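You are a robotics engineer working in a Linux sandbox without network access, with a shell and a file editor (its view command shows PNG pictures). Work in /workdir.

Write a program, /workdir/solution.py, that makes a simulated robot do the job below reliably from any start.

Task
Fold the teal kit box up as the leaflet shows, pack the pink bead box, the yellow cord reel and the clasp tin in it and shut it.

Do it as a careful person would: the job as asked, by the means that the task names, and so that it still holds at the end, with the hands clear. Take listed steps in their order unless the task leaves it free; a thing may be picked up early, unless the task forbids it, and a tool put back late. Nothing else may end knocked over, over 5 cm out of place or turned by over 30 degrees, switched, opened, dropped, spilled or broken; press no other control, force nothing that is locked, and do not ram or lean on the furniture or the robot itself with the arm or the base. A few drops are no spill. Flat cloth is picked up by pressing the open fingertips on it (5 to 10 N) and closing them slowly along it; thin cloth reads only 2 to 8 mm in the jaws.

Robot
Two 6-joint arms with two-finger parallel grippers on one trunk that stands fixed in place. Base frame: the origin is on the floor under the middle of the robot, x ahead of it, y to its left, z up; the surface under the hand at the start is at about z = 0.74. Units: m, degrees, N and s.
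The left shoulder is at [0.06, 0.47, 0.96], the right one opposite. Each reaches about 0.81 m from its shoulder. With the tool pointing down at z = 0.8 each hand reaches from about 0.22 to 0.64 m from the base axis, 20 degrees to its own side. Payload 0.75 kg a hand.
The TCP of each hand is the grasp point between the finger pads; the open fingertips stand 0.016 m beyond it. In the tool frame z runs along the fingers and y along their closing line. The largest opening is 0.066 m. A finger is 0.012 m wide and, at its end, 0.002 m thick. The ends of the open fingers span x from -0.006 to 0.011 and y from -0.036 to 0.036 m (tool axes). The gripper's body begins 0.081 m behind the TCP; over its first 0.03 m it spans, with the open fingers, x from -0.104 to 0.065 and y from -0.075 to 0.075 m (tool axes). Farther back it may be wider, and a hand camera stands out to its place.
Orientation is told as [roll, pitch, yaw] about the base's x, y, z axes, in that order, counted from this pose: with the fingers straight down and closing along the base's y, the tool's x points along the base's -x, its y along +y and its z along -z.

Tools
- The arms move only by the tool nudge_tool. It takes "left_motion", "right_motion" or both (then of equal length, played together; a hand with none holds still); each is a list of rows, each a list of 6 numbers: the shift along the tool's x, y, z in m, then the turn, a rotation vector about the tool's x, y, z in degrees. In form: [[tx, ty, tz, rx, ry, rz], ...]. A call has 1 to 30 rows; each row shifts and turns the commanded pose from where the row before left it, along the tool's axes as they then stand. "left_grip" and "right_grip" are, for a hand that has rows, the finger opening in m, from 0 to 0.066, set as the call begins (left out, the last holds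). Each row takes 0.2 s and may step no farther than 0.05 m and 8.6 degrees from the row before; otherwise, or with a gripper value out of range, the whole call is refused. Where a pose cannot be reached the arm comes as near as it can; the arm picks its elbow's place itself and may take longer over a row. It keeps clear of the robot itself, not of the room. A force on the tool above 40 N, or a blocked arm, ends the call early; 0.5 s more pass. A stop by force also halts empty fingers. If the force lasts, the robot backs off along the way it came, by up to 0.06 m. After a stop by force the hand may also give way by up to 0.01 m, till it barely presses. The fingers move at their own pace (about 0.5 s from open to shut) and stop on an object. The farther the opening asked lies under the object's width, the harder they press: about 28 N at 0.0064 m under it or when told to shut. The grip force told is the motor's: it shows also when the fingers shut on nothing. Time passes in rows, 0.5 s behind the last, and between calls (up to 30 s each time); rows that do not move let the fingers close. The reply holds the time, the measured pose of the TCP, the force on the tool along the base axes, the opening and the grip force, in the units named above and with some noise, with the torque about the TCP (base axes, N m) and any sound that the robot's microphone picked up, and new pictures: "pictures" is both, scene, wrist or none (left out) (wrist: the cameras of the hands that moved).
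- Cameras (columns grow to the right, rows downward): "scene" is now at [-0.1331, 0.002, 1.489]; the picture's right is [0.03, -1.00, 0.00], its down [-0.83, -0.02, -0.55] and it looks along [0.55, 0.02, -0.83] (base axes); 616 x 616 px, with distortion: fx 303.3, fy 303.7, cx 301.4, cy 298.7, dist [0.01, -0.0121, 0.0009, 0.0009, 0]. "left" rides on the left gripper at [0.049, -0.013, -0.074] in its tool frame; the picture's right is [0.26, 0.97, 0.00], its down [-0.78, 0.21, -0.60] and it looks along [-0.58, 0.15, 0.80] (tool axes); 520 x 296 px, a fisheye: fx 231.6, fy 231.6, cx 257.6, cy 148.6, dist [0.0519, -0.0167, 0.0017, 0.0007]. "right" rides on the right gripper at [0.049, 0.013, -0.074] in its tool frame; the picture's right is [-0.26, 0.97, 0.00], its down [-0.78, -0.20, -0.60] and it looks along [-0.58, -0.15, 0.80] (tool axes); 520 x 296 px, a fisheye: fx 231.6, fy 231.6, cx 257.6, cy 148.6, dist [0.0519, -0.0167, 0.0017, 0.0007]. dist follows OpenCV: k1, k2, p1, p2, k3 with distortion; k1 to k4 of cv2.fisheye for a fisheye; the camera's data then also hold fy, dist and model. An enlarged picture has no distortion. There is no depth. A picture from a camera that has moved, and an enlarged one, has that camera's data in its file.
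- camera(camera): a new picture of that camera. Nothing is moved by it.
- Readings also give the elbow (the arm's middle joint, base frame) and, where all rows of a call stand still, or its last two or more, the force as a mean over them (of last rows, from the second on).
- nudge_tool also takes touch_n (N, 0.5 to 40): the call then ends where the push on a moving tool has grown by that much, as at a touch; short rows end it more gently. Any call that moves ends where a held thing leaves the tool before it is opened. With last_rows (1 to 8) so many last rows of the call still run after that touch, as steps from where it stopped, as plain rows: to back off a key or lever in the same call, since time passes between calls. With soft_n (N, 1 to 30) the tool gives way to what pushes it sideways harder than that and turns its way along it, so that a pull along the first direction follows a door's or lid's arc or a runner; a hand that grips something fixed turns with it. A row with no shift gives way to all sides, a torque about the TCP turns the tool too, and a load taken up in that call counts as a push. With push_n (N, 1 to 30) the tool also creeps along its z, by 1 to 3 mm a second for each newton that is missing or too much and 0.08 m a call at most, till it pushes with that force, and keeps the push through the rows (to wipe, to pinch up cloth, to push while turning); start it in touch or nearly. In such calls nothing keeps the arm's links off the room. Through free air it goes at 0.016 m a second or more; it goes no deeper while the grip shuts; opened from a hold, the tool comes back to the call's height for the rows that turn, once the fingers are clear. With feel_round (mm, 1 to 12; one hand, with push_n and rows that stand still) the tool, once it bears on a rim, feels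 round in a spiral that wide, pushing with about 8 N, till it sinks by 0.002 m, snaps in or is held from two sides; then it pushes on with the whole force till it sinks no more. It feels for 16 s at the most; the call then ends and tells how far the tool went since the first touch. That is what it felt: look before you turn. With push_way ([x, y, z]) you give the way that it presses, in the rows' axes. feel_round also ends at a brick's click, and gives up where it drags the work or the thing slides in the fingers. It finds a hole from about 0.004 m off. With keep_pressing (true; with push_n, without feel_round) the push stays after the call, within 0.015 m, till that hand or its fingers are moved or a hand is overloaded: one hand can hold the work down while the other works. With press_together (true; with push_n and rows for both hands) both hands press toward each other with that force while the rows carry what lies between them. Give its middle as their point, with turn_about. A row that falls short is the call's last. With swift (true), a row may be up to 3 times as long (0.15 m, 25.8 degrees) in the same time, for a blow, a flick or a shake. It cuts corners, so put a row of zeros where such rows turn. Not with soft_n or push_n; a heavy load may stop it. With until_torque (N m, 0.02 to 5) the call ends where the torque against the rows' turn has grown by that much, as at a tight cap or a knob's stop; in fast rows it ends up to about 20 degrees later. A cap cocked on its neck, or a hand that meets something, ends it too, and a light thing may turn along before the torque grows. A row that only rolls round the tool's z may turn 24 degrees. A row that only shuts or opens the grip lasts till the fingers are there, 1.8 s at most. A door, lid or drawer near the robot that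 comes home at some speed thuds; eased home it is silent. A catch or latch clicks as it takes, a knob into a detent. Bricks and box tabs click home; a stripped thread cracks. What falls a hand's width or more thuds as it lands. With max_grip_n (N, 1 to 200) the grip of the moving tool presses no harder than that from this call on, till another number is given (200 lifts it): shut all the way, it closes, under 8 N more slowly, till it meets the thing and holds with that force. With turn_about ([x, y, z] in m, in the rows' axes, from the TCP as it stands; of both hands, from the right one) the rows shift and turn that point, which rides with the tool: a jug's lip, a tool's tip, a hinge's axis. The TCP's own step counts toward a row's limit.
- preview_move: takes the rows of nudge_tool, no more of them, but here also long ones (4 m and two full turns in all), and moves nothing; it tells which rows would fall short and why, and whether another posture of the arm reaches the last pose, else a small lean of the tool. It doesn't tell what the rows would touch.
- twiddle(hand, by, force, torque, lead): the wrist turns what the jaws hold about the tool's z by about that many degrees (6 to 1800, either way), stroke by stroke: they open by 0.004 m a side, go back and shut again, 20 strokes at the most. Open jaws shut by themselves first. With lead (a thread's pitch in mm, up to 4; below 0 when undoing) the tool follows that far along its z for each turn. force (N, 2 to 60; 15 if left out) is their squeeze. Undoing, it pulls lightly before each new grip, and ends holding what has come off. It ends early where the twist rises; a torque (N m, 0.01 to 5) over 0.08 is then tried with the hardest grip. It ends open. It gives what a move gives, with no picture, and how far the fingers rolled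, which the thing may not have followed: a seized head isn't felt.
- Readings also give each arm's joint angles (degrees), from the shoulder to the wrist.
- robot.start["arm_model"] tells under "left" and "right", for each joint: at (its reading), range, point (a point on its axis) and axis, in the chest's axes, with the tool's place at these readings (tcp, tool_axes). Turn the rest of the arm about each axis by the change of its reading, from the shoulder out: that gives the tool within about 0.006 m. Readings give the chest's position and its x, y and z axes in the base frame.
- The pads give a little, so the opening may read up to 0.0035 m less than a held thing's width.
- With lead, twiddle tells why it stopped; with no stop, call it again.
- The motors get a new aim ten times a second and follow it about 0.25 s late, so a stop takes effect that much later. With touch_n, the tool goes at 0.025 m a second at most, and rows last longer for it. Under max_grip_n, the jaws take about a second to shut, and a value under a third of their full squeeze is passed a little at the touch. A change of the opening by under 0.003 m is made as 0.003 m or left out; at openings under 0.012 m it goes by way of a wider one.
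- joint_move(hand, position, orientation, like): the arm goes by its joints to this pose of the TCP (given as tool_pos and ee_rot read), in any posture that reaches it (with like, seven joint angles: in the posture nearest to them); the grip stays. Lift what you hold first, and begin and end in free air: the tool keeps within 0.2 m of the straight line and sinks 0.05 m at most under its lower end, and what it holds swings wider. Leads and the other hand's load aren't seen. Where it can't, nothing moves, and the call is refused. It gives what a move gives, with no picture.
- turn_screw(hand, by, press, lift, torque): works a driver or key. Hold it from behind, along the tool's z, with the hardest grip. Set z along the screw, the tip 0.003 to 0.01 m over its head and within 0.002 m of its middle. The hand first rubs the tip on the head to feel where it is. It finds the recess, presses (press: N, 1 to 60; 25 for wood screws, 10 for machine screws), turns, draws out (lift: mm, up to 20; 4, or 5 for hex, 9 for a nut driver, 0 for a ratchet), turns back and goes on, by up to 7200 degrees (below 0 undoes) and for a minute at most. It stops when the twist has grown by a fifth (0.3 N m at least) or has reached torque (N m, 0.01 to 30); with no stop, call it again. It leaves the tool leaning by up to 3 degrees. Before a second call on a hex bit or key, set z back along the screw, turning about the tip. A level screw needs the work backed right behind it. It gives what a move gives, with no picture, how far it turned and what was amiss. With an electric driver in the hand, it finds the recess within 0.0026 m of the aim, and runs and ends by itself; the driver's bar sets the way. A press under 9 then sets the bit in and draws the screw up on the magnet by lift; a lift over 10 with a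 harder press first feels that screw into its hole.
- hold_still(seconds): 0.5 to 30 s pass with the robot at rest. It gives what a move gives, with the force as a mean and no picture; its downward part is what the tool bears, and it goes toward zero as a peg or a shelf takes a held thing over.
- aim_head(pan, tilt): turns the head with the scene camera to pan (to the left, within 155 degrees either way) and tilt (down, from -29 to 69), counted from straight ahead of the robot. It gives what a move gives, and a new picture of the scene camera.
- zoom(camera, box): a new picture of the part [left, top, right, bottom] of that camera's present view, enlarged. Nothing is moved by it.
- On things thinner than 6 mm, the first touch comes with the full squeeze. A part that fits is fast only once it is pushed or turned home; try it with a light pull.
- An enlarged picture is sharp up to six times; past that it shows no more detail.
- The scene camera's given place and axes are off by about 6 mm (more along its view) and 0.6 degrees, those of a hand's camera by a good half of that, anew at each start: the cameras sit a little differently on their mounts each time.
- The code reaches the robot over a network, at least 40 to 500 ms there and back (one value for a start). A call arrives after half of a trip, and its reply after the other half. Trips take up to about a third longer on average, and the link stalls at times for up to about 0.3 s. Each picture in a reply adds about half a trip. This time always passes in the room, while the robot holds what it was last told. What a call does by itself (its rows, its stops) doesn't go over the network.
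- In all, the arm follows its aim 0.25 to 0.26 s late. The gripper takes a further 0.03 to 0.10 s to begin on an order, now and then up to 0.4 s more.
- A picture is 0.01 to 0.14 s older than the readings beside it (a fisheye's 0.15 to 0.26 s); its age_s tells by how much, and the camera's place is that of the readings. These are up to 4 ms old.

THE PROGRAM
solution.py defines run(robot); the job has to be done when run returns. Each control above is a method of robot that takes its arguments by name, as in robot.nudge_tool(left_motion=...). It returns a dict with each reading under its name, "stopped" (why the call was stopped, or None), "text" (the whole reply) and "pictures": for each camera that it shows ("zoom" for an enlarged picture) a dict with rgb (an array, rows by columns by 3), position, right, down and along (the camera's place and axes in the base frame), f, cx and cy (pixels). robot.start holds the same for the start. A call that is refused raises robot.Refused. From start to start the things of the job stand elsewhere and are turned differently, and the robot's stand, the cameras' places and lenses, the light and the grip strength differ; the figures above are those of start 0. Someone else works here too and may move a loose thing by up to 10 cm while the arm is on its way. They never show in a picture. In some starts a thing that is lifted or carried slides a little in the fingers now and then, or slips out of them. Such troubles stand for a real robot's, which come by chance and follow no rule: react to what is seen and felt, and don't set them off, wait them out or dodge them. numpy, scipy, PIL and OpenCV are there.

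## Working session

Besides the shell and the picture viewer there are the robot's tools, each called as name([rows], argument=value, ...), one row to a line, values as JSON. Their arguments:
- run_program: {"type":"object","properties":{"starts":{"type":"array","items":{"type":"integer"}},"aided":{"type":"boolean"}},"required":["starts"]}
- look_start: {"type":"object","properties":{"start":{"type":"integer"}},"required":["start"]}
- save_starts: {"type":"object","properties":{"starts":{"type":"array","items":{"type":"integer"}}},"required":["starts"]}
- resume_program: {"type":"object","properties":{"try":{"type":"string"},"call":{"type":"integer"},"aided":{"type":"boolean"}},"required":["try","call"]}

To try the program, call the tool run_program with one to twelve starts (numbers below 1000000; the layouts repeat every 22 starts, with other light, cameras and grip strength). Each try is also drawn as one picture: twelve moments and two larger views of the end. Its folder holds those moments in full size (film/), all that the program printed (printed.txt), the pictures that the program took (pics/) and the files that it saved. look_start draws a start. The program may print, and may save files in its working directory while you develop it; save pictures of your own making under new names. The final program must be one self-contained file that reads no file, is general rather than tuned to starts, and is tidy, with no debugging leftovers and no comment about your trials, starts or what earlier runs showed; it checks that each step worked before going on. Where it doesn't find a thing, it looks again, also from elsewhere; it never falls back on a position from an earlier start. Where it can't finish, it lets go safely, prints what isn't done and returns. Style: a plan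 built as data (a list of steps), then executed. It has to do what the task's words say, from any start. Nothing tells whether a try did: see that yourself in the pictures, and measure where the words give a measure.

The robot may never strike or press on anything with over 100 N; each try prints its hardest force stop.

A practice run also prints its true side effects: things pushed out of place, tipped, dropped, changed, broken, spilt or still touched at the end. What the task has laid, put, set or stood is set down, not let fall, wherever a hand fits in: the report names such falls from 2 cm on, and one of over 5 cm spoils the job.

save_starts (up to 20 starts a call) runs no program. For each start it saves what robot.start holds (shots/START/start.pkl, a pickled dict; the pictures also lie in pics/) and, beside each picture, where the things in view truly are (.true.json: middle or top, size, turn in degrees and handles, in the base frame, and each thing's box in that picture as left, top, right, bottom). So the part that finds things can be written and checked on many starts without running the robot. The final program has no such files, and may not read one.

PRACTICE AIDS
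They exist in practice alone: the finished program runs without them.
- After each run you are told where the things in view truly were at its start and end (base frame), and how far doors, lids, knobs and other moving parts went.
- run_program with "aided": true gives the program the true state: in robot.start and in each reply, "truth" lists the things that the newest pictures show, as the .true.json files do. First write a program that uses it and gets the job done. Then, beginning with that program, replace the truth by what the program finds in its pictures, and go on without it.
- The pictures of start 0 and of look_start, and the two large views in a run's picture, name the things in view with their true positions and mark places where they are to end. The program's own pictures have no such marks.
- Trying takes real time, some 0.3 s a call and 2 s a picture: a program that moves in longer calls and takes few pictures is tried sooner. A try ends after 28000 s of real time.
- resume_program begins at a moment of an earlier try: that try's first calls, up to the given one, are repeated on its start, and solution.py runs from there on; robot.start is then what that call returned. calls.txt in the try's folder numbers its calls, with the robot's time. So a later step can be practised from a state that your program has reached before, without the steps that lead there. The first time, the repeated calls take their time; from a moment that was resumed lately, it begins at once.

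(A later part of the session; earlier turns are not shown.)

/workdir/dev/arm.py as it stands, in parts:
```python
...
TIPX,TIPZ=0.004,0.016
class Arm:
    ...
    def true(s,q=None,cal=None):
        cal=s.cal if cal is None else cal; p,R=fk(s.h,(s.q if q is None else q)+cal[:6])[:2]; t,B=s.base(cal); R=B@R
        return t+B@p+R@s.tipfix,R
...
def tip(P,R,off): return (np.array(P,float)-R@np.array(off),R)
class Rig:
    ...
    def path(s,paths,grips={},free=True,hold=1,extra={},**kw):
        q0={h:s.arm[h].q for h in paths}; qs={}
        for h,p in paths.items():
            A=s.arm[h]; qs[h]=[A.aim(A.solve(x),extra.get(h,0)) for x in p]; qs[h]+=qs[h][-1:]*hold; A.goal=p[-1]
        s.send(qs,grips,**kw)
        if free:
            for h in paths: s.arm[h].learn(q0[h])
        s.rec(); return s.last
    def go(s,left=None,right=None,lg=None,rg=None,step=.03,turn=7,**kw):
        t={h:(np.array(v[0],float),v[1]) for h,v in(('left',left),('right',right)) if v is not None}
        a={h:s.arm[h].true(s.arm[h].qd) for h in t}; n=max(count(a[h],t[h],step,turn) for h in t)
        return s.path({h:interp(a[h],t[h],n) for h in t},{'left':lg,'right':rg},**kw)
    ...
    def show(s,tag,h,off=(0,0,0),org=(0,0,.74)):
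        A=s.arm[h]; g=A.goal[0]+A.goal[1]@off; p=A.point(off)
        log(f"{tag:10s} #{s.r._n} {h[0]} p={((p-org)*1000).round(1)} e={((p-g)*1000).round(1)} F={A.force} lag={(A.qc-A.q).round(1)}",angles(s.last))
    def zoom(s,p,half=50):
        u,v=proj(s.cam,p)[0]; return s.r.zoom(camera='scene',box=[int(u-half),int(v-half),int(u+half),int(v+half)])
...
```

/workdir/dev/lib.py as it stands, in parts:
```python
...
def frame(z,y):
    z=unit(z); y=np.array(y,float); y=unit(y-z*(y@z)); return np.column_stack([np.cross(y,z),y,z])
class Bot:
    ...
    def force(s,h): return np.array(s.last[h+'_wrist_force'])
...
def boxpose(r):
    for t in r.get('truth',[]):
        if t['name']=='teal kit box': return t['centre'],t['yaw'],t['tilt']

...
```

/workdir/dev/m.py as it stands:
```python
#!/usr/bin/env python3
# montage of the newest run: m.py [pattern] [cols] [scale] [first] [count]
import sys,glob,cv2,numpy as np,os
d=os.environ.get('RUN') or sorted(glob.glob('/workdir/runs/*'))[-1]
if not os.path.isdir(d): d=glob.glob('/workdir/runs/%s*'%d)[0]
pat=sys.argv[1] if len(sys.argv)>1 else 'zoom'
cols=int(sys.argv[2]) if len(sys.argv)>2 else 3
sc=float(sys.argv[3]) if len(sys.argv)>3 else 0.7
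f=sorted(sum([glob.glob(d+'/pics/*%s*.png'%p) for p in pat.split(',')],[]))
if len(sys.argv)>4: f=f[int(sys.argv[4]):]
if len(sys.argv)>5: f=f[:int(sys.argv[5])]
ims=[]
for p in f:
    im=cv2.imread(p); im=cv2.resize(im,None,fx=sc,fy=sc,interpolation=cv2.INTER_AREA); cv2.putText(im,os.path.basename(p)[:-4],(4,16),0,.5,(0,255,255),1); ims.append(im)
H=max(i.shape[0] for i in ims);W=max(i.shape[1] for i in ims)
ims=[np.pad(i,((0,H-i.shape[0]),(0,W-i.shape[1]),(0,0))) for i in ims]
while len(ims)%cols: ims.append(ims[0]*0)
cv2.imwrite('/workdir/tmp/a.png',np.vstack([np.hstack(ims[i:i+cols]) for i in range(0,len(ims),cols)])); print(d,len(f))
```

```bash
cd /workdir; dev/l | sed 's/  */ /g'
```

```text
[ 0.0003 0.0008 -0.0025]
a #2 r p=[ 419.2 -119. 104.1] e=[-0.8 1. 1.1] F=[0.4 1. 0.6] lag=[-0.1 0.7 0.6 -0.2 -0.6 -0. ] 
0 0 50 #3 r p=[ 0.3 -0.8 50.5] e=[ 0.3 -0.8 0.5] F=[0.1 0.2 0.9] lag=[-0.1 0.8 0.3 -0.5 -0.3 0.4] 
0 0 50 #4 r p=[-1. -0.7 48.6] e=[-1. -0.7 -1.4] F=[-2.1 -2. 0.9] lag=[ 0.2 0.8 -0.7 -0.5 0.3 0.3] 
0 0 60 #5 r p=[-0.7 0.1 63.3] e=[-0.7 0.1 3.3] F=[-1.7 -0.3 -2.1] lag=[ 0.1 -1.4 -0.5 -0.5 -0. 0.1] 
0 0 60 #6 r p=[ 1.1 1.2 60.3] e=[1.1 1.2 0.3] F=[-2.9 -3. 0. ] lag=[ 0.1 0.6 -0.1 -0.2 -0.6 -0.1] 
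10 0 60 #7 r p=[ 7.8 -0.8 58.9] e=[-2.2 -0.8 -1.1] F=[-3.1 -2.5 0.5] lag=[-0.3 0.7 -0.5 -0.1 0.1 0. ] 
10 0 60 #8 r p=[ 9.5 -0.3 60. ] e=[-0.5 -0.3 0. ] F=[-3.6 -3.1 -0.3] lag=[-0.3 0.7 -0.5 -0.1 -0.1 -0.1] 
10 10 60 #9 r p=[10.5 10.6 59.1] e=[ 0.5 0.6 -0.9] F=[-3.6 -3.4 0.5] lag=[ 0.2 0.6 -0.4 -0.6 0.1 0.5] 
10 10 60 #10 r p=[ 8.5 9.9 58.7] e=[-1.5 -0.1 -1.3] F=[ 2.5 1.3 -2. ] lag=[ 0.2 -1.5 0.5 -0.4 -0.3 0.3] 
0 0 40 #11 r p=[ 1.4 0.9 41.6] e=[1.4 0.9 1.6] F=[ 3.6 3. -1.2] lag=[-0.3 -1.4 0.8 0.2 -0.7 -0.6] 
0 0 40 #12 r p=[ 0.4 -0.2 39.3] e=[ 0.4 -0.2 -0.7] F=[ 3. 2.8 -1.3] lag=[-0.3 -1.4 0.7 0.2 -0.5 -0.5] 
0 0 42 #13 r p=[ 1.1 0.1 40.9] e=[ 1.1 0.1 -1.1] F=[-0.6 -1.8 -2. ] lag=[-0.2 -1.6 -0.3 -0. -0.1 -0.3] 
0 0 42 #14 r p=[-2.6 -0.7 39.7] e=[-2.6 -0.7 -2.3] F=[ 3.5 2.6 -0.9] lag=[ 0.1 -1.4 0.4 0. -0. -0.3] 
0 0 40 #15 r p=[-0.3 -0. 40.4] e=[-0.3 -0. 0.4] F=[-3.4 -2.4 0.8] lag=[-0.3 0.7 -0.6 -0.1 -0.2 -0.1] 
0 0 40 #16 r p=[-0.8 0.2 40.8] e=[-0.8 0.2 0.8] F=[-2.8 -2.4 0.1] lag=[-0.2 0.7 -0.3 -0.5 -0.2 0.2] 
0 0 10 #17 r p=[ 1.3 0.2 12.4] e=[1.3 0.2 2.4] F=[0.8 0.1 0.8] lag=[-0.2 0.8 0.5 -0.5 -0.4 -0.1] 
0 0 10 #18 r p=[-0.3 -1.2 7.4] e=[-0.3 -1.2 -2.6] F=[-1.4 -0.5 1.4] lag=[ 0.1 0.6 0.3 -0.3 -0. 0.1] 
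z6 #19 r p=[-0.4 -0.3 6.5] e=[-0.4 -0.3 0.5] F=[-3. -2.6 1.9] lag=[ 0.1 0.6 -0.3 -0.5 -0.5 0.3] 
z3 #20 r p=[0.1 0.2 3.6] e=[0.1 0.2 0.6] F=[-1.4 -2.7 1.2] lag=[ 0.1 0.6 -0.2 -0.5 -0.4 0.2] 
z1 #21 r p=[0.5 0.4 2.6] e=[0.5 0.4 1.6] F=[-3.9 -2.9 2.9] lag=[ 0.1 0.7 -0.1 -0.5 -0.6 0.3] 
z-1 #22 r p=[1.4 1.4 2.4] e=[1.4 1.4 3.4] F=[-3.7 -3.3 3.9] lag=[ 0.1 0.9 -0.1 -0.4 -0.4 0.1] 
z-3 #23 r p=[1.6 1.6 2.3] e=[1.6 1.6 5.3] F=[-4.1 -4.6 6.9] lag=[ 0.1 1.1 -0.1 -0.6 -0.6 0.3] 
z-6 #24 r p=[2.6 2.6 2. ] e=[2.6 2.6 8. ] F=[-3.7 -3.6 9.1] lag=[ 0.1 1.4 -0. -0.6 -0.6 0.3] 
z-9 #25 r p=[3.2 3.5 2.1] e=[ 3.2 3.5 11.1] F=[-5.8 -6. 14.6] lag=[ 0. 1.7 0. -0.4 -0.8 0. ] 
z-12 #26 r p=[4.4 4.7 2.1] e=[ 4.4 4.7 14.1] F=[-6.7 -7. 17. ] lag=[ 0. 2. 0.1 -0.5 -0.7 0.1] 
j1 -0.5 #27 r p=[5.4 5.6 2.4] e=[ 5.4 5.6 14.4] F=[-3.8 -4. 10. ] lag=[-0.1 1.5 0.2 -0.1 -0.6 -0.2] 
 T [-0.1, 0.18, 0.02] tau [ 0.1 3.8 0.3 -0. -0.7 0. ]
j1 -1 #28 r p=[6.1 6.3 2.5] e=[ 6.1 6.3 14.5] F=[-1.3 -1.9 7. ] lag=[ 0. 1. 0.2 -0.5 -0.2 0.7] 
 T [-0.12, 0.12, 0.0] tau [ 0.2 2.9 0.9 0. -0.2 -0. ]
j1 -1.5 #29 r p=[6.1 6.3 2.6] e=[ 6.1 6.3 14.6] F=[-1.6 -2.3 4.2] lag=[ 0. 0.5 0.2 -0.5 -0.2 0.5] 
 T [0.01, -0.03, 0.01] tau [ 0.3 1.6 0.1 0.1 -0.3 0. ]
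j1 -2 #30 r p=[6. 6.4 2.7] e=[ 6. 6.4 14.7] F=[ 0.8 -1.1 2.1] lag=[ 0. -0. 0.2 -0.5 -0.3 0.3] 
 T [-0.07, 0.06, 0.01] tau [ 0.7 0.9 0.4 0.2 -0. 0. ]
j1 -2.5 #31 r p=[6.1 6.5 2.8] e=[ 6.1 6.5 14.8] F=[-0.6 0.4 0.5] lag=[ 0. -0.5 0.3 -0.5 -0.4 0.3] 
 T [-0.06, 0.05, -0.01] tau [-0.3 0.1 -0. -0.1 -0.1 -0. ]
j1 -3 #32 r p=[6.3 6.2 2.9] e=[ 6.3 6.2 14.9] F=[ 0.9 1.4 -1.6] lag=[-0.1 -1. 0.2 0. -0.3 -0.1] 
 T [0.03, -0.01, -0.01] tau [-0.2 -0.5 0.2 -0.1 0.3 -0. ]
j1 -3.5 #33 r p=[6.8 7.4 3.7] e=[ 6.8 7.4 15.7] F=[ 2.6 2.1 -1.7] lag=[-0.1 -1.4 0.2 -0.1 -0. -0.2] 
 T [0.04, -0.05, 0.01] tau [ 0.1 -0.1 0.9 0. 0.6 0. ]
j1 0 #34 r p=[6.1 6.8 2.2] e=[ 6.1 6.8 14.2] F=[-5.5 -4. 16.7] lag=[-0.1 1.9 0.2 0. -0.2 -0.3] 
 T [0.01, 0.12, 0.02] tau [-0.5 7.1 1.8 -0.2 -0.5 -0. ]
j2 1 #35 r p=[6. 6.7 2.2] e=[ 6. 6.7 14.2] F=[ 0.8 0.3 18.7] lag=[-0.1 1.9 1.2 0. -0.2 -0.3] 
 T [-0.06, 0.16, 0.02] tau [ 0.2 9.5 5.3 -0. 1. -0. ]
j2 -1 #36 r p=[8.4 8.8 1.9] e=[ 8.4 8.8 13.9] F=[-5.8 -5.9 12.2] lag=[-0.1 1.5 0.1 -0.2 -0.5 -0.1] 
 T [0.04, 0.12, 0.0] tau [ 0.1 4.5 0. -0.1 -1. -0. ]
j2 0 #37 r p=[9. 9.3 1.9] e=[ 9. 9.3 13.9] F=[ 1.4 -0.2 17.2] lag=[-0.1 1.5 1. -0.2 -0.2 -0.2] 
 T [-0.03, 0.21, 0.04] tau [0.5 8.8 4.9 0. 0.9 0. ]
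j0 1 #38 r p=[8.9 9.3 2. ] e=[ 8.9 9.3 14. ] F=[ 4. -4.3 15. ] lag=[ 0.9 1.5 1. -0.2 -0.2 -0. ] 
 T [-0.03, 0.06, 0.01] tau [3. 7.6 4. 0.6 0.8 0. ]
j0 -1 #39 r p=[8.9 9.2 2. ] e=[ 8.9 9.2 14. ] F=[-1.2 4.3 13.5] lag=[-0.9 1.5 0.9 -0.8 -0.1 0.1] 
 T [-0.01, 0.17, 0.01] tau [-2. 7.2 4.4 -0.5 1. -0. ]
j0 0 #40 r p=[8.9 9.3 2. ] e=[ 8.9 9.3 14. ] F=[ 0.6 1.9 15.8] lag=[-0. 1.5 0.9 -0.5 -0.1 -0. ] 
 T [-0.02, 0.22, -0.06] tau [-0.4 8.3 4.9 -0.3 1. -0.1]
j3 2 #41 r p=[9. 9.2 1.9] e=[ 9. 9.2 13.9] F=[ 2.8 -1.5 14.9] lag=[ 0.3 1.5 0.8 0.1 0.1 -0.1] 
 T [-0.14, 0.1, 0.02] tau [1.5 7.7 4.3 0.3 0.9 0. ]
j3 -2 #42 r p=[8.8 9.1 2.3] e=[ 8.8 9.1 14.3] F=[-0.9 2.5 9.7] lag=[-0.4 1.6 0.8 -0.8 0.1 -0. ] 
 T [0.19, 0.02, -0.07] tau [-1.2 5.3 3.2 -0.4 0.9 -0.1]
j3 0 #43 r p=[8.9 9. 2.2] e=[ 8.9 9. 14.2] F=[ 1.2 0.9 12.2] lag=[-0.1 1.6 0.7 -0. 0.1 -0.1] 
 T [0.0, 0.05, 0.02] tau [ 0.1 6.5 3.9 -0. 0.9 0. ]
j4 1.5 #44 r p=[7.6 8.1 2.3] e=[ 7.6 8.1 14.3] F=[ 3.4 3.3 12.5] lag=[-0.1 1.6 0.8 -0.3 1. -0. ] 
 T [0.16, -0.02, -0.04] tau [ 0. 7.5 5.4 -0.1 1.7 -0.1]
j4 -1.5 #45 r p=[10.4 11. 2.3] e=[10.4 11. 14.3] F=[-2.6 -2.9 14. ] lag=[-0.1 1.6 0.6 -0.4 -0.4 0. ] 
 T [-0.09, 0.24, 0.05] tau [ 0.1 6.2 2.1 -0. -0.2 0. ]
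j4 0 #46 r p=[10.3 11. 2.3] e=[10.3 11. 14.3] F=[ 3.7 2.9 11. ] lag=[-0.1 1.5 0.7 -0.4 1. -0. ] 
 T [0.12, -0.04, -0.03] tau [ 0.3 6.7 5. -0.1 1.6 -0. ]
```

```bash
cd /workdir
cat >> dev/arm.py <<'E'
KP=np.array([2.7,5.5,3.5,.35,1.,.35])
def wrench_offset(A,F,off):
    R=A.true()[1]; w=np.r_[F,np.cross(R@off,F)]; return jac(A.h,A.q).T@w/KP
class Box:
    def __init__(s,r):
        T={t['name']:t for t in r['truth']}; t=T['teal kit box']; s.c=np.array([*t['centre'][:2],.74]); s.R=rot([0,0,1],t['yaw']-180)
    def __call__(s,X,Y,Z): return s.c+s.R@np.array([X,Y,Z])/1000
def setup8(b):
    if b.hist: return
    cal=pickle.load(open('/workdir/tmp/c8.pkl','rb'))
    for h in SG: b.arm[h].cal=cal[h]
    b.arm['right'].tipfix=np.array([0.0003,0.0008,-0.001]); b.arm['left'].tipfix=np.array([0.0012,0.002,0.001])
def touch(b,h,P,R,off,force,grip=None):
    A=b.arm[h]; P=np.array(P,float); b.go(**{h:tip(P+[0,0,.012],R,off),h[0]+'g':grip}); 
    b.go(**{h:tip(P+[0,0,.005],R,off)},step=.003); f0=A.force[2]
    b.go(**{h:tip(P+[0,0,-.002],R,off)},step=.002,free=False)
    b.show('touch',h,off)
    if force: b.go(**{h:A.goal},free=False,extra={h:wrench_offset(A,[0,0,-force],off)},hold=2); b.show('press',h,off)
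TC=np.array([TIPX,0,TIPZ]); TM=np.array([TIPX,-.033,TIPZ]); TP=np.array([TIPX,.033,TIPZ])
E
cat > solution.py <<'E'
import sys; sys.path.insert(0,'/workdir/dev')
from arm import *
def run(robot):
    b=Rig(robot); setup8(b); B=Box(robot.start)
    RL=frame([0.1,-.5,-1],[0,1,0]); RR=frame([.42,.0,-1],[1,0,0])
    b.go(left=tip(B(20,50,100),RL,TC),right=tip(B(-150,-60,120),RR,TM),lg=0)
    touch(b,'left',B(20,50,3),RL,TC,18)
    B=Box(b.zoom(B.c)); Y=-50
    touch(b,'right',B(-147,Y,0),RR,TM,0)
    for X,Z in ((-141,-1),(-136,-1),(-132,-1),(-131,4),(-130,9),(-129,14),(-125,22),(-118,31),(-108,39),(-95,44),(-85,44),(-75,42),(-65,37),(-58,30),(-65,37),(-75,42),(-85,44),(-95,44),(-105,42),(-115,40),(-135,35)):
        r=b.go(right=tip(B(X,Y,Z),RR,TM),free=False,step=.004,pictures='wrist'); b.show('%d %d'%(X,Z),'right',TM,B.c)
    log(boxpose(r))
E
```

```text
(no output)
```

run_program(starts=[8], aided=true)

```text
start 8: the program ran to its end; ended at 58 s after 30 calls; force stops 0; side effects: kb box is still touched; picture: runs/010_start8/film.png
truly, at the start (base frame, m): teal kit box middle [0.446, 0.062, 0.741], turned 180.0 degrees; pink bead box middle [0.488, 0.357, 0.75], turned -105.0 degrees; teal kit box inside top [0.446, 0.06, 0.743], turned 180.0 degrees; yellow cord reel middle [0.666, 0.228, 0.75], turned 134.0 degrees; clasp tin middle [0.611, -0.292, 0.749], turned 34.0 degrees; teal kit box right lid wing middle [0.344, -0.163, 0.741], turned to 0.0 degrees (shut 90.0, open 0.0); teal kit box right back ear middle [0.333, -0.051, 0.741], turned to 0.0 degrees (shut 90.0, open 0.0); teal kit box lid middle [0.446, -0.16, 0.741], turned to 0.0 degrees (shut 90.0, open 0.0); teal kit box back wall middle [0.446, -0.052, 0.741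], turned to -0.0 degrees (shut 90.0, open 0.0); teal kit box right front ear middle [0.333, 0.174, 0.741], turned to -0.0 degrees (shut 90.0, open 0.0); teal kit box wall top middle [0.446, 0.205, 0.741], turned to -0.0 degrees (shut 90.0, open 0.0); teal kit box inner wall middle [0.446, 0.234, 0.741], turned to -0.0 degrees (shut 90.0, open 0.0); teal kit box front wall middle [0.446, 0.175, 0.741], turned to -0.0 degrees (shut 90.0, open 0.0); teal kit box lid flap middle [0.446, -0.263, 0.741], turned to 0.0 degrees (shut 90.0, open 0.0); teal kit box right side middle [0.333, 0.062, 0.741], turned to -0.0 degrees (shut 90.0, open 0.0); teal kit box left lid wing middle [0.549, -0.163, 0.741], turned to 0.0 degrees (shut 90.0, open 0.0)
truly, at the end (base frame, m): teal kit box middle [0.445, 0.065, 0.741], turned -180.0 degrees; pink bead box middle [0.488, 0.357, 0.75], turned -105.0 degrees; teal kit box inside top [0.445, 0.063, 0.743], turned -180.0 degrees; yellow cord reel middle [0.666, 0.228, 0.75], turned 134.0 degrees; clasp tin middle [0.611, -0.292, 0.749], turned 34.0 degrees; teal kit box front wall middle [0.444, 0.178, 0.742], turned to 0.0 degrees (shut 90.0, open 0.0); teal kit box right side middle [0.331, 0.064, 0.741], turned to 0.0 degrees (shut 90.0, open 0.0); teal kit box right back ear middle [0.332, -0.048, 0.742], turned to 0.0 degrees (shut 90.0, open 0.0); teal kit box wall top middle [0.444, 0.208, 0.742], turned to -0.0 degrees (shut 90.0, open 0.0); teal kit box left side middle [0.558, 0.065, 0.741], turned to 0.0 degrees (shut 90.0, open 0.0); teal kit box left front ear middle [0.557, 0.177, 0.742], turned to 0.0 degrees (shut 90.0, open 0.0); teal kit box inner wall middle [0.444, 0.237, 0.742], turned to -0.0 degrees (shut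 90.0, open 0.0); teal kit box back wall middle [0.445, -0.049, 0.741], turned to 0.0 degrees (shut 90.0, open 0.0); teal kit box right front ear middle [0.331, 0.177, 0.742], turned to 0.0 degrees (shut 90.0, open 0.0); teal kit box right lid wing middle [0.342, -0.16, 0.742], turned to 0.0 degrees (shut 90.0, open 0.0); teal kit box left back ear middle [0.558, -0.048, 0.742], turned to 0.0 degrees (shut 90.0, open 0.0)
truly, parts that move: teal kit box right lid wing turns from 90 (shut) to 0 (open) degrees: 0 at the start, 0 to 0 on the way, 0 at the end; teal kit box right back ear turns from 90 (shut) to 0 (open) degrees: 0 at the start, 0 to 0 on the way, 0 at the end; teal kit box lid turns from 90 (shut) to 0 (open) degrees: 0 at the start, 0 to 0 on the way, -0 at the end; teal kit box back wall turns from 90 (shut) to 0 (open) degrees: -0 at the start, -0 to -0 on the way, 0 at the end; teal kit box right front ear turns from 90 (shut) to 0 (open) degrees: -0 at the start, -0 to -0 on the way, 0 at the end; teal kit box wall top turns from 90 (shut) to 0 (open) degrees: -0 at the start, -0 to -0 on the way, -0 at the end; teal kit box inner wall turns from 90 (shut) to 0 (open) degrees: -0 at the start, -0 to -0 on the way, -0 at the end; teal kit box front wall turns from 90 (shut) to 0 (open) degrees: -0 at the start, -0 to -0 on the way, 0 at the end
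```

```bash
cd /workdir; dev/l | sed 's/  */ /g'; dev/m.py right 4 0.65 3 12
```

```text
touch #5 l p=[467.2 110.9 1.7] e=[ 1.2 -1.1 0.7] F=[ 0.9 -1. 1.8] lag=[-0.1 0.5 0.5 0.2 -0.3 -0.4] 
press #6 l p=[466.4 112.5 0.7] e=[ 0.4 0.5 -0.3] F=[ 5.1 -8.2 19.2] lag=[-0.2 2.3 1.7 -2. 0.3 -0.2] 
touch #10 r p=[299.7 15.3 -0.3] e=[0.7 2.3 1.7] F=[0.3 0.8 0.9] lag=[ 0.1 0.5 0.5 0.5 -0.3 -0.3] 
-141 -1 #11 r p=[-145.3 -51. -1. ] e=[-4.3 -1. -0. ] F=[-4.1 -5.7 2.3] lag=[-0.5 0.6 -0.5 0. -0. -0. ] 
-136 -1 #12 r p=[-145.2 -51. -1. ] e=[-9.2 -1. -0. ] F=[ -8.4 -10.4 4.8] lag=[-0.8 0.7 -0.7 -0.5 -0.3 0.4] 
-132 -1 #13 r p=[-145.2 -50.6 -1.6] e=[-13.2 -0.6 -0.6] F=[-12.1 -12.4 6.6] lag=[-1.2 0.7 -0.8 -0.7 -0.5 0.6] 
-131 4 #14 r p=[-145.2 -50.6 -1.4] e=[-14.2 -0.6 -5.4] F=[-8.3 -1.5 -6.7] lag=[-1.2 -2. -0.6 -0.9 -0.4 0.2] 
-130 9 #15 r p=[-145.2 -50.6 -1.3] e=[-15.2 -0.6 -10.3] F=[-7.7 -0.6 -8.9] lag=[-1.3 -2.5 -0.9 -0.7 0.2 -0.4] 
-129 14 #16 r p=[-145.2 -50.6 -0.2] e=[-16.2 -0.6 -14.2] F=[-6. 2.5 -8.8] lag=[-1.4 -2.9 -0.8 -0.6 0.4 -0.6] 
-125 22 #17 r p=[-126.3 -51.9 19.7] e=[-1.3 -1.9 -2.3] F=[-0.5 -1.7 -1.6] lag=[-0.2 -1.8 -0.7 0.3 0.5 -0.4] 
-118 31 #18 r p=[-118.6 -52.6 29. ] e=[-0.6 -2.6 -2. ] F=[-0.1 -1.2 -2.3] lag=[-0.1 -1.6 -0.9 0.5 0.6 -0.5] 
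-108 39 #19 r p=[-108.7 -50.3 41.2] e=[-0.7 -0.3 2.2] F=[-0.6 1.4 -1. ] lag=[-0.2 -1.6 -0.1 0.2 -0.2 -0.2] 
-95 44 #20 r p=[-96.7 -51.6 44.6] e=[-1.7 -1.6 0.6] F=[-2.5 -4.9 0.2] lag=[-0.2 0.6 -0.6 0.2 0. -0.2] 
-85 44 #21 r p=[-86.4 -51.7 45. ] e=[-1.4 -1.7 1. ] F=[-3.5 -4.8 1.2] lag=[-0.2 0.6 -0.4 0.2 -0.2 -0.2] 
-75 42 #22 r p=[-76.5 -51.9 42.7] e=[-1.5 -1.9 0.7] F=[-3.1 -3.9 0.4] lag=[-0.2 0.7 -0.7 0.3 0.1 -0.1] 
-65 37 #23 r p=[-66.5 -51.1 37.1] e=[-1.5 -1.1 0.1] F=[-3.1 -5.4 1.2] lag=[-0.2 0.5 -0.5 0.3 0. -0.2] 
-58 30 #24 r p=[-58.8 -48.6 30.5] e=[-0.8 1.4 0.5] F=[-3.3 -5.6 0.3] lag=[-0.2 0.3 0. 0.2 -0.8 -0.3] 
-65 37 #25 r p=[-65.9 -50.8 35.2] e=[-0.9 -0.8 -1.8] F=[ 4. 5.1 -1.3] lag=[ 0.2 -2.1 0.8 -0. -0.2 0.1] 
-75 42 #26 r p=[-74.8 -48.7 40.7] e=[ 0.2 1.3 -1.3] F=[ 4.1 6.6 -1.4] lag=[ 0.3 -2. 0.6 -0.1 -0.2 0.2] 
-85 44 #27 r p=[-85.3 -48.5 42.4] e=[-0.3 1.5 -1.6] F=[ 2.7 5.5 -1.9] lag=[ 0.2 -2.1 0.7 -0.1 -0.4 0. ] 
-95 44 #28 r p=[-95.5 -48.1 43.7] e=[-0.5 1.9 -0.3] F=[ 2.5 6.6 -1.8] lag=[ 0.2 -2. 0.9 -0.1 -0.7 0.1] 
-105 42 #29 r p=[-105.6 -48.7 41.5] e=[-0.6 1.3 -0.5] F=[ 2.4 4.7 -1.7] lag=[ 0.1 -2. 0.8 -0.1 -0.8 0.1] 
-115 40 #30 r p=[-115. -48.6 40.1] e=[-0. 1.4 0.1] F=[ 2.8 4.9 -1. ] lag=[ 0.2 -2. 0.9 0. -0.9 0. ] 
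-135 35 #31 r p=[-134.8 -48.6 34.7] e=[ 0.2 1.4 -0.3] F=[ 1.8 5.3 -1.1] lag=[ 0.2 -2. 0.8 0. -0.6 0.1] 
([0.445, 0.065, 0.741], -180.0, 0)
/workdir/runs/010_start8 12
```

View /workdir/tmp/a.png

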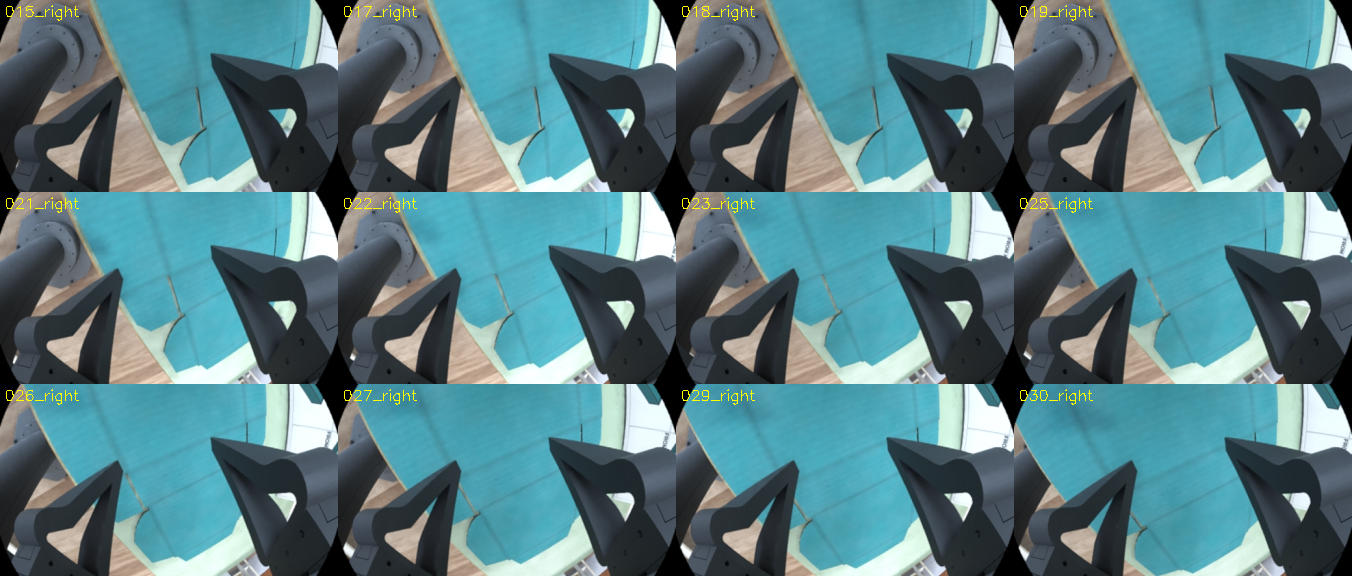

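```bash
cd /workdir; cat > solution.py <<'E'
import sys; sys.path.insert(0,'/workdir/dev')
from arm import *
def run(robot):
    b=Rig(robot); setup8(b); B=Box(robot.start)
    b.arm['left'].tipfix[2]-=.002
    RL=frame([0.1,-.5,-1],[0,1,0]); RR=frame([.42,.0,-1],[1,0,0])
    b.go(left=tip(B(0,0,100),RL,TC),right=tip(B(-150,-200,150),RR,TM),lg=0)
    touch(b,'left',B(0,0,3),RL,TC,8); A=b.arm['left']
    b.go(left=tip(B(25,0,2),RL,TC),free=False,step=.006,extra={'left':wrench_offset(A,[0,0,-8],TC)}); b.show('drag','left',TC)
    b.go(left=tip(B(25,0,30),RL,TC))
    r=b.zoom(B.c); B=Box(r); log(boxpose(r))
    touch(b,'left',B(0,60,3),RL,TC,18)
    B=Box(b.zoom(B.c)); Y=-50
    b.go(right=tip(B(-150,-60,60),RR,TM))
    touch(b,'right',B(-147,Y,0),RR,TM,0)
    for X,Z in ((-141,-1),(-136,-1),(-132,-1),(-131,4),(-130,9),(-129,14),(-125,22),(-118,31),(-108,39),(-95,44),(-85,44),(-75,42),(-65,37),(-58,30),(-65,37),(-75,42),(-85,44),(-95,44),(-105,42),(-115,40),(-135,35)):
        r=b.go(right=tip(B(X,Y,Z),RR,TM),free=False,step=.004,pictures='wrist'); b.show('%d %d'%(X,Z),'right',TM,B.c)
    log(boxpose(r))
E
```

```text
(no output)
```

run_program(starts=[8], aided=true)

```text
start 8: the program ran to its end; ended at 71 s after 38 calls; force stops 0; side effects: kb box is still touched; picture: runs/011_start8/film.png
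truly, at the start (base frame, m): teal kit box middle [0.446, 0.062, 0.741], turned 180.0 degrees; pink bead box middle [0.488, 0.357, 0.75], turned -105.0 degrees; teal kit box inside top [0.446, 0.06, 0.743], turned 180.0 degrees; yellow cord reel middle [0.666, 0.228, 0.75], turned 134.0 degrees; clasp tin middle [0.611, -0.292, 0.749], turned 34.0 degrees; teal kit box right lid wing middle [0.344, -0.163, 0.741], turned to 0.0 degrees (shut 90.0, open 0.0); teal kit box right back ear middle [0.333, -0.051, 0.741], turned to 0.0 degrees (shut 90.0, open 0.0); teal kit box lid middle [0.446, -0.16, 0.741], turned to 0.0 degrees (shut 90.0, open 0.0); teal kit box back wall middle [0.446, -0.052, 0.741], turned to -0.0 degrees (shut 90.0, open 0.0); teal kit box right front ear middle [0.333, 0.174, 0.741], turned to -0.0 degrees (shut 90.0, open 0.0); teal kit box wall top middle [0.446, 0.205, 0.741], turned to -0.0 degrees (shut 90.0, open 0.0); teal kit box inner wall middle [0.446, 0.234, 0.741], turned to -0.0 degrees (shut 90.0, open 0.0); teal kit box front wall middle [0.446, 0.175, 0.741], turned to -0.0 degrees (shut 90.0, open 0.0); teal kit box lid flap middle [0.446, -0.263, 0.741], turned to 0.0 degrees (shut 90.0, open 0.0); teal kit box right side middle [0.333, 0.062, 0.741], turned to -0.0 degrees (shut 90.0, open 0.0); teal kit box left lid wing middle [0.549, -0.163, 0.741], turned to 0.0 degrees (shut 90.0, open 0.0)
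truly, at the end (base frame, m): teal kit box middle [0.465, 0.061, 0.741], turned 180.0 degrees; pink bead box middle [0.488, 0.357, 0.75], turned -105.0 degrees; teal kit box inside top [0.465, 0.06, 0.743], turned 180.0 degrees; yellow cord reel middle [0.666, 0.228, 0.75], turned 134.0 degrees; clasp tin middle [0.611, -0.292, 0.749], turned 34.0 degrees; teal kit box front wall middle [0.466, 0.175, 0.741], turned to 0.0 degrees (shut 90.0, open 0.0); teal kit box wall top middle [0.466, 0.205, 0.742], turned to -0.0 degrees (shut 90.0, open 0.0); teal kit box right side middle [0.352, 0.062, 0.742], turned to 0.7 degrees (shut 90.0, open 0.0); teal kit box right back ear middle [0.351, -0.05, 0.742], turned to 0.1 degrees (shut 90.0, open 0.0); teal kit box inner wall middle [0.466, 0.234, 0.742], turned to -0.0 degrees (shut 90.0, open 0.0); teal kit box left front ear middle [0.579, 0.173, 0.742], turned to 0.0 degrees (shut 90.0, open 0.0); teal kit box left side middle [0.578, 0.061, 0.742], turned to 0.1 degrees (shut 90.0, open 0.0); teal kit box right front ear middle [0.353, 0.175, 0.742], turned to 0.0 degrees (shut 90.0, open 0.0); teal kit box back wall middle [0.464, -0.052, 0.741], turned to 0.0 degrees (shut 90.0, open 0.0); teal kit box right lid wing middle [0.361, -0.163, 0.742], turned to 0.1 degrees (shut 90.0, open 0.0); teal kit box left back ear middle [0.577, -0.052, 0.742], turned to 0.1 degrees (shut 90.0, open 0.0)
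truly, parts that move: teal kit box right lid wing turns from 90 (shut) to 0 (open) degrees: 0 at the start, 0 to 0.1 on the way, 0.1 at the end; teal kit box right back ear turns from 90 (shut) to 0 (open) degrees: 0 at the start, 0 to 0.2 on the way, 0.1 at the end; teal kit box lid turns from 90 (shut) to 0 (open) degrees: 0 at the start, 0 to 0 on the way, -0 at the end; teal kit box back wall turns from 90 (shut) to 0 (open) degrees: -0 at the start, -0 to -0 on the way, 0 at the end; teal kit box right front ear turns from 90 (shut) to 0 (open) degrees: -0 at the start, -0 to -0 on the way, 0 at the end; teal kit box wall top turns from 90 (shut) to 0 (open) degrees: -0 at the start, -0 to -0 on the way, -0 at the end; teal kit box inner wall turns from 90 (shut) to 0 (open) degrees: -0 at the start, -0 to -0 on the way, -0 at the end; teal kit box front wall turns from 90 (shut) to 0 (open) degrees: -0 at the start, -0 to -0 on the way, 0 at the end
```

```bash
cd /workdir; dev/l | sed 's/  */ /g; s/lag=[^]]*]//'; dev/m.py right 4 0.65 3 12
```

```text
touch #5 l p=[445.6 60.6 3.2] e=[-0.4 -1.4 2.2] F=[-2.7 2.9 2.8]  
press #6 l p=[446.1 60.5 2.9] e=[ 0.1 -1.5 1.9] F=[-2.7 0.2 11. ]  
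drag #7 l p=[464.1 59.4 2.5] e=[-6.9 -2.6 0.5] F=[-8. 3.4 13.8]  
([0.465, 0.061, 0.741], 179.0, 0)
touch #12 l p=[468. 120.9 3. ] e=[ 2. -0.1 2. ] F=[-3.5 2.7 3.3]  
press #13 l p=[468.2 120.8 2.6] e=[ 2.1 -0.2 1.6] F=[ 4.4 -4.3 20.4]  
touch #18 r p=[319.2 17.2 1.7] e=[2. 3.7 3.7] F=[-0.7 -1.4 2.5]  
-141 -1 #19 r p=[-145.7 -44.5 1.4] e=[-3.9 3.1 2.4] F=[-1.7 -1.3 3.3]  
-136 -1 #20 r p=[-144.9 -44.5 1.5] e=[-8.1 3.1 2.5] F=[-5.4 -4.6 4.2]  
-132 -1 #21 r p=[-142.6 -44.8 1.4] e=[-9.8 2.9 2.4] F=[-6.6 -5.5 5.4]  
-131 4 #22 r p=[-138.6 -47. 3.4] e=[-6.8 0.7 -0.6] F=[-3.2 -0.2 -2.6]  rs=2
-130 9 #23 r p=[-138.7 -48. 4.3] e=[-7.9 -0.3 -4.7] F=[-2.8 -0.9 -2.2]  rs=2.3
-129 14 #24 r p=[-132.3 -49.7 11.4] e=[-2.5 -1.9 -2.6] F=[ 0.2 -0.2 -1.2]  rs=0.7
-125 22 #25 r p=[-128.3 -50.6 18.4] e=[-2.4 -2.8 -3.6] F=[ 0.6 -0.3 -1.3]  rs=0.7
-118 31 #26 r p=[-121.2 -50.7 28.1] e=[-2.3 -2.8 -2.9] F=[-0.9 -0.4 -2.5]  rs=0.7
-108 39 #27 r p=[-111.8 -51. 35.9] e=[-2.9 -2.9 -3.1] F=[-2. -4.6 1.6]  rs=0.7
-95 44 #28 r p=[-98.7 -50.6 42. ] e=[-2.9 -2.3 -2. ] F=[-3.3 -5.7 0.1]  rs=0.7
-85 44 #29 r p=[-88.7 -50.5 41.5] e=[-2.9 -2. -2.5] F=[-3. -5.7 0.1]  rs=0.7
-75 42 #30 r p=[-78.4 -50.2 40.3] e=[-2.5 -1.5 -1.7] F=[-2.7 -6.3 1.2]  rs=0.7
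-65 37 #31 r p=[-68.7 -50.4 35.4] e=[-2.8 -1.5 -1.6] F=[-3.6 -5.4 0.6]  rs=0.7
-58 30 #32 r p=[-61.7 -48.9 27.7] e=[-2.8 0.1 -2.3] F=[-3.9 -4.6 0.6]  rs=0.7
-65 37 #33 r p=[-63.9 -50.5 35.1] e=[ 2. -1.6 -1.9] F=[ 4.1 6.3 -0.3]  rs=0.7
-75 42 #34 r p=[-73.1 -47. 41.9] e=[ 2.8 1.7 -0.1] F=[ 3.9 5.7 -1.6]  rs=0.7
-85 44 #35 r p=[-82.7 -47.1 43.4] e=[ 3.1 1.4 -0.6] F=[ 3.4 6.8 -1.2]  rs=0.7
-95 44 #36 r p=[-92.8 -46.6 43.3] e=[ 3. 1.7 -0.7] F=[ 3.1 4.9 -1.3]  rs=0.7
-105 42 #37 r p=[-102.2 -47.2 42.1] e=[3.6 0.9 0.1] F=[ 2.6 5.5 -1.1]  rs=0.7
-115 40 #38 r p=[-113. -46.7 40.8] e=[2.9 1.3 0.8] F=[ 3.6 5.6 -1.4]  rs=0.7
-135 35 #39 r p=[-132.4 -46.5 35.4] e=[3.5 1.2 0.4] F=[ 3.2 6. -2.6]  rs=0.7
([0.465, 0.061, 0.741], 180.0, 0)
/workdir/runs/011_start8 12
```

View /workdir/tmp/a.png

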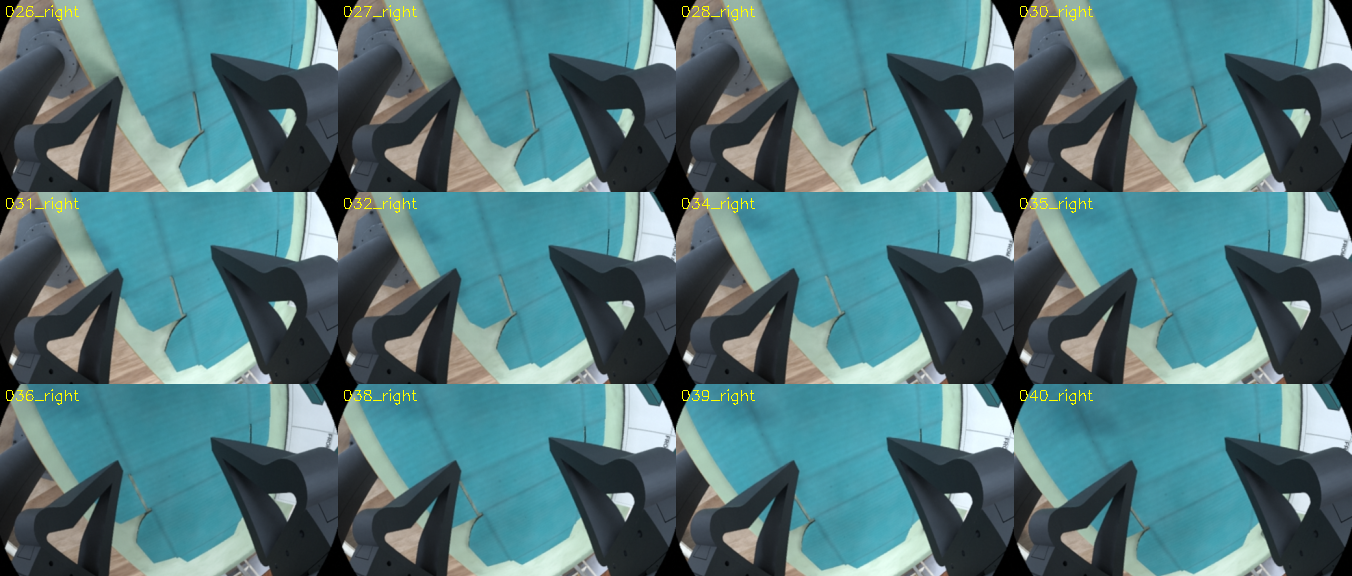

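```bash
cd /workdir; cat > solution.py <<'E'
import sys; sys.path.insert(0,'/workdir/dev')
from arm import *
def run(robot):
    b=Rig(robot); setup8(b); B=Box(b.zoom([.45,0,.74]))
    RR=frame([.42,.0,-1],[1,0,0]); Y=-45
    for X,Z in ((-136,0),(-128,0),(-120,0),(-120,8),(-120,16),(-118,24),(-114,31),(-108,39),(-95,44),(-85,44),(-75,42),(-65,37),(-58,30),(-65,37),(-75,42),(-85,44),(-95,44),(-105,42),(-115,40),(-135,35)):
        r=b.go(right=tip(B(X,Y,Z),RR,TM),free=False,step=.008,hold=0,pictures='wrist'); b.show('%d %d'%(X,Z),'right',TM,B.c)
    log(boxpose(r))
E
```

```text
(no output)
```

resume_program(try="011_start8", call=17, aided=true)

```text
start 8: the program ran to its end; ended at 62 s after 22 calls; force stops 0; side effects: kb box is still touched; picture: runs/012_start8/film.png
truly, at the start (base frame, m): teal kit box middle [0.446, 0.062, 0.741], turned 180.0 degrees; pink bead box middle [0.488, 0.357, 0.75], turned -105.0 degrees; teal kit box inside top [0.446, 0.06, 0.743], turned 180.0 degrees; yellow cord reel middle [0.666, 0.228, 0.75], turned 134.0 degrees; clasp tin middle [0.611, -0.292, 0.749], turned 34.0 degrees; teal kit box right lid wing middle [0.344, -0.163, 0.741], turned to 0.0 degrees (shut 90.0, open 0.0); teal kit box right back ear middle [0.333, -0.051, 0.741], turned to 0.0 degrees (shut 90.0, open 0.0); teal kit box lid middle [0.446, -0.16, 0.741], turned to 0.0 degrees (shut 90.0, open 0.0); teal kit box back wall middle [0.446, -0.052, 0.741], turned to -0.0 degrees (shut 90.0, open 0.0); teal kit box right front ear middle [0.333, 0.174, 0.741], turned to -0.0 degrees (shut 90.0, open 0.0); teal kit box wall top middle [0.446, 0.205, 0.741], turned to -0.0 degrees (shut 90.0, open 0.0); teal kit box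 inner wall middle [0.446, 0.234, 0.741], turned to -0.0 degrees (shut 90.0, open 0.0); teal kit box front wall middle [0.446, 0.175, 0.741], turned to -0.0 degrees (shut 90.0, open 0.0); teal kit box lid flap middle [0.446, -0.263, 0.741], turned to 0.0 degrees (shut 90.0, open 0.0); teal kit box right side middle [0.333, 0.062, 0.741], turned to -0.0 degrees (shut 90.0, open 0.0); teal kit box left lid wing middle [0.549, -0.163, 0.741], turned to 0.0 degrees (shut 90.0, open 0.0)
truly, at the end (base frame, m): teal kit box middle [0.467, 0.063, 0.741], turned -179.0 degrees; pink bead box middle [0.488, 0.357, 0.75], turned -105.0 degrees; teal kit box inside top [0.467, 0.061, 0.743], turned -179.0 degrees; yellow cord reel middle [0.666, 0.228, 0.75], turned 134.0 degrees; clasp tin middle [0.611, -0.292, 0.749], turned 34.0 degrees; teal kit box front wall middle [0.465, 0.176, 0.742], turned to 0.0 degrees (shut 90.0, open 0.0); teal kit box right side middle [0.354, 0.061, 0.741], turned to 0.0 degrees (shut 90.0, open 0.0); teal kit box wall top middle [0.465, 0.206, 0.742], turned to -0.0 degrees (shut 90.0, open 0.0); teal kit box right back ear middle [0.356, -0.051, 0.742], turned to 0.1 degrees (shut 90.0, open 0.0); teal kit box inner wall middle [0.465, 0.236, 0.742], turned to -0.0 degrees (shut 90.0, open 0.0); teal kit box left front ear middle [0.578, 0.177, 0.742], turned to 0.0 degrees (shut 90.0, open 0.0); teal kit box left side middle [0.58, 0.065, 0.742], turned to 0.1 degrees (shut 90.0, open 0.0); teal kit box right front ear middle [0.353, 0.174, 0.741], turned to 0.0 degrees (shut 90.0, open 0.0); teal kit box back wall middle [0.469, -0.05, 0.741], turned to 0.0 degrees (shut 90.0, open 0.0); teal kit box right lid wing middle [0.368, -0.163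, 0.742], turned to 0.1 degrees (shut 90.0, open 0.0); teal kit box left back ear middle [0.582, -0.048, 0.742], turned to 0.1 degrees (shut 90.0, open 0.0)
truly, parts that move: teal kit box right lid wing turns from 90 (shut) to 0 (open) degrees: 0 at the start, 0 to 0.1 on the way, 0.1 at the end; teal kit box right back ear turns from 90 (shut) to 0 (open) degrees: 0 at the start, 0 to 0.2 on the way, 0.1 at the end; teal kit box lid turns from 90 (shut) to 0 (open) degrees: 0 at the start, 0 to 0 on the way, -0 at the end; teal kit box back wall turns from 90 (shut) to 0 (open) degrees: -0 at the start, -0 to -0 on the way, 0 at the end; teal kit box right front ear turns from 90 (shut) to 0 (open) degrees: -0 at the start, -0 to -0 on the way, 0 at the end; teal kit box wall top turns from 90 (shut) to 0 (open) degrees: -0 at the start, -0 to -0 on the way, -0 at the end; teal kit box inner wall turns from 90 (shut) to 0 (open) degrees: -0 at the start, -0 to -0 on the way, -0 at the end; teal kit box front wall turns from 90 (shut) to 0 (open) degrees: -0 at the start, -0 to -0 on the way, 0 at the end
```

```bash
cd /workdir; dev/l | sed 's/  */ /g; s/lag=[^]]*]//'; dev/m.py right 4 0.65 1 12
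```

```text
resumed from /workdir/runs/011_start8/rig.pkl
-136 0 #4 r p=[-143.8 -42.8 1.6] e=[-7. -0.2 1.6] F=[-7.4 -8.1 5.5]  
-128 0 #5 r p=[-139. -40.8 1.5] e=[-10.2 1.9 1.5] F=[-8. -8.5 6.8]  
-120 0 #6 r p=[-138.5 -40.8 1.3] e=[-17.7 2.1 1.3] F=[-15.3 -13.1 9.7]  
-120 8 #7 r p=[-136.1 -41.5 3. ] e=[-15.4 1.4 -5. ] F=[-8.1 -3.1 -2.1]  rs=1.8
-120 16 #8 r p=[-135.5 -41.9 6.8] e=[-14.8 1. -9.2] F=[-5.5 1.1 -4.2]  rs=6.2
-118 24 #9 r p=[-122.8 -44.5 19.9] e=[-4. -1.6 -4.1] F=[ 0.1 -0.6 -1.8]  
-114 31 #10 r p=[-118.1 -45.3 26.9] e=[-3.3 -2.3 -4.1] F=[-0.6 -0.6 -1.7]  
-108 39 #11 r p=[-111.5 -45.6 35.4] e=[-2.8 -2.5 -3.6] F=[ 0.3 -0.4 -1.8]  
-95 44 #12 r p=[-98.1 -44.9 42. ] e=[-2.3 -1.6 -2. ] F=[-2.9 -6. 0.6]  
-85 44 #13 r p=[-88.9 -44.8 41.4] e=[-3.2 -1.3 -2.6] F=[-3.7 -5.1 0.8]  
-75 42 #14 r p=[-78.8 -45.2 39.6] e=[-3.1 -1.5 -2.4] F=[-3.4 -6.6 0.6]  
-65 37 #15 r p=[-69.1 -44.7 35.3] e=[-3.3 -0.8 -1.7] F=[-3.4 -5. 0.6]  
-58 30 #16 r p=[-60.9 -43. 28.6] e=[-2.1 1. -1.4] F=[-3.9 -5.2 0.9]  
-65 37 #17 r p=[-64.6 -43.7 36.1] e=[ 1.1 0.2 -0.9] F=[ 4. 6.6 -0.7]  
-75 42 #18 r p=[-73.4 -41.9 41.6] e=[ 2.3 1.7 -0.4] F=[ 3.1 4.2 -1.7]  
-85 44 #19 r p=[-83.5 -41.8 44. ] e=[ 2.3 1.7 -0. ] F=[ 3.4 6.2 -1.6]  
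-95 44 #20 r p=[-93.3 -41. 44.2] e=[2.5 2.3 0.2] F=[ 3.2 6. -1. ]  
-105 42 #21 r p=[-103.2 -41.1 42.1] e=[2.6 2. 0.1] F=[ 3.5 6.8 -1.6]  
-115 40 #22 r p=[-112.9 -40.6 40.2] e=[2.8 2.4 0.2] F=[ 2.9 6.4 -0.8]  
-135 35 #23 r p=[-132.5 -41. 35.7] e=[3.2 1.6 0.7] F=[ 2.3 6.2 -1. ]  
([0.467, 0.063, 0.741], -179.0, 0)
/workdir/runs/012_start8 12
```

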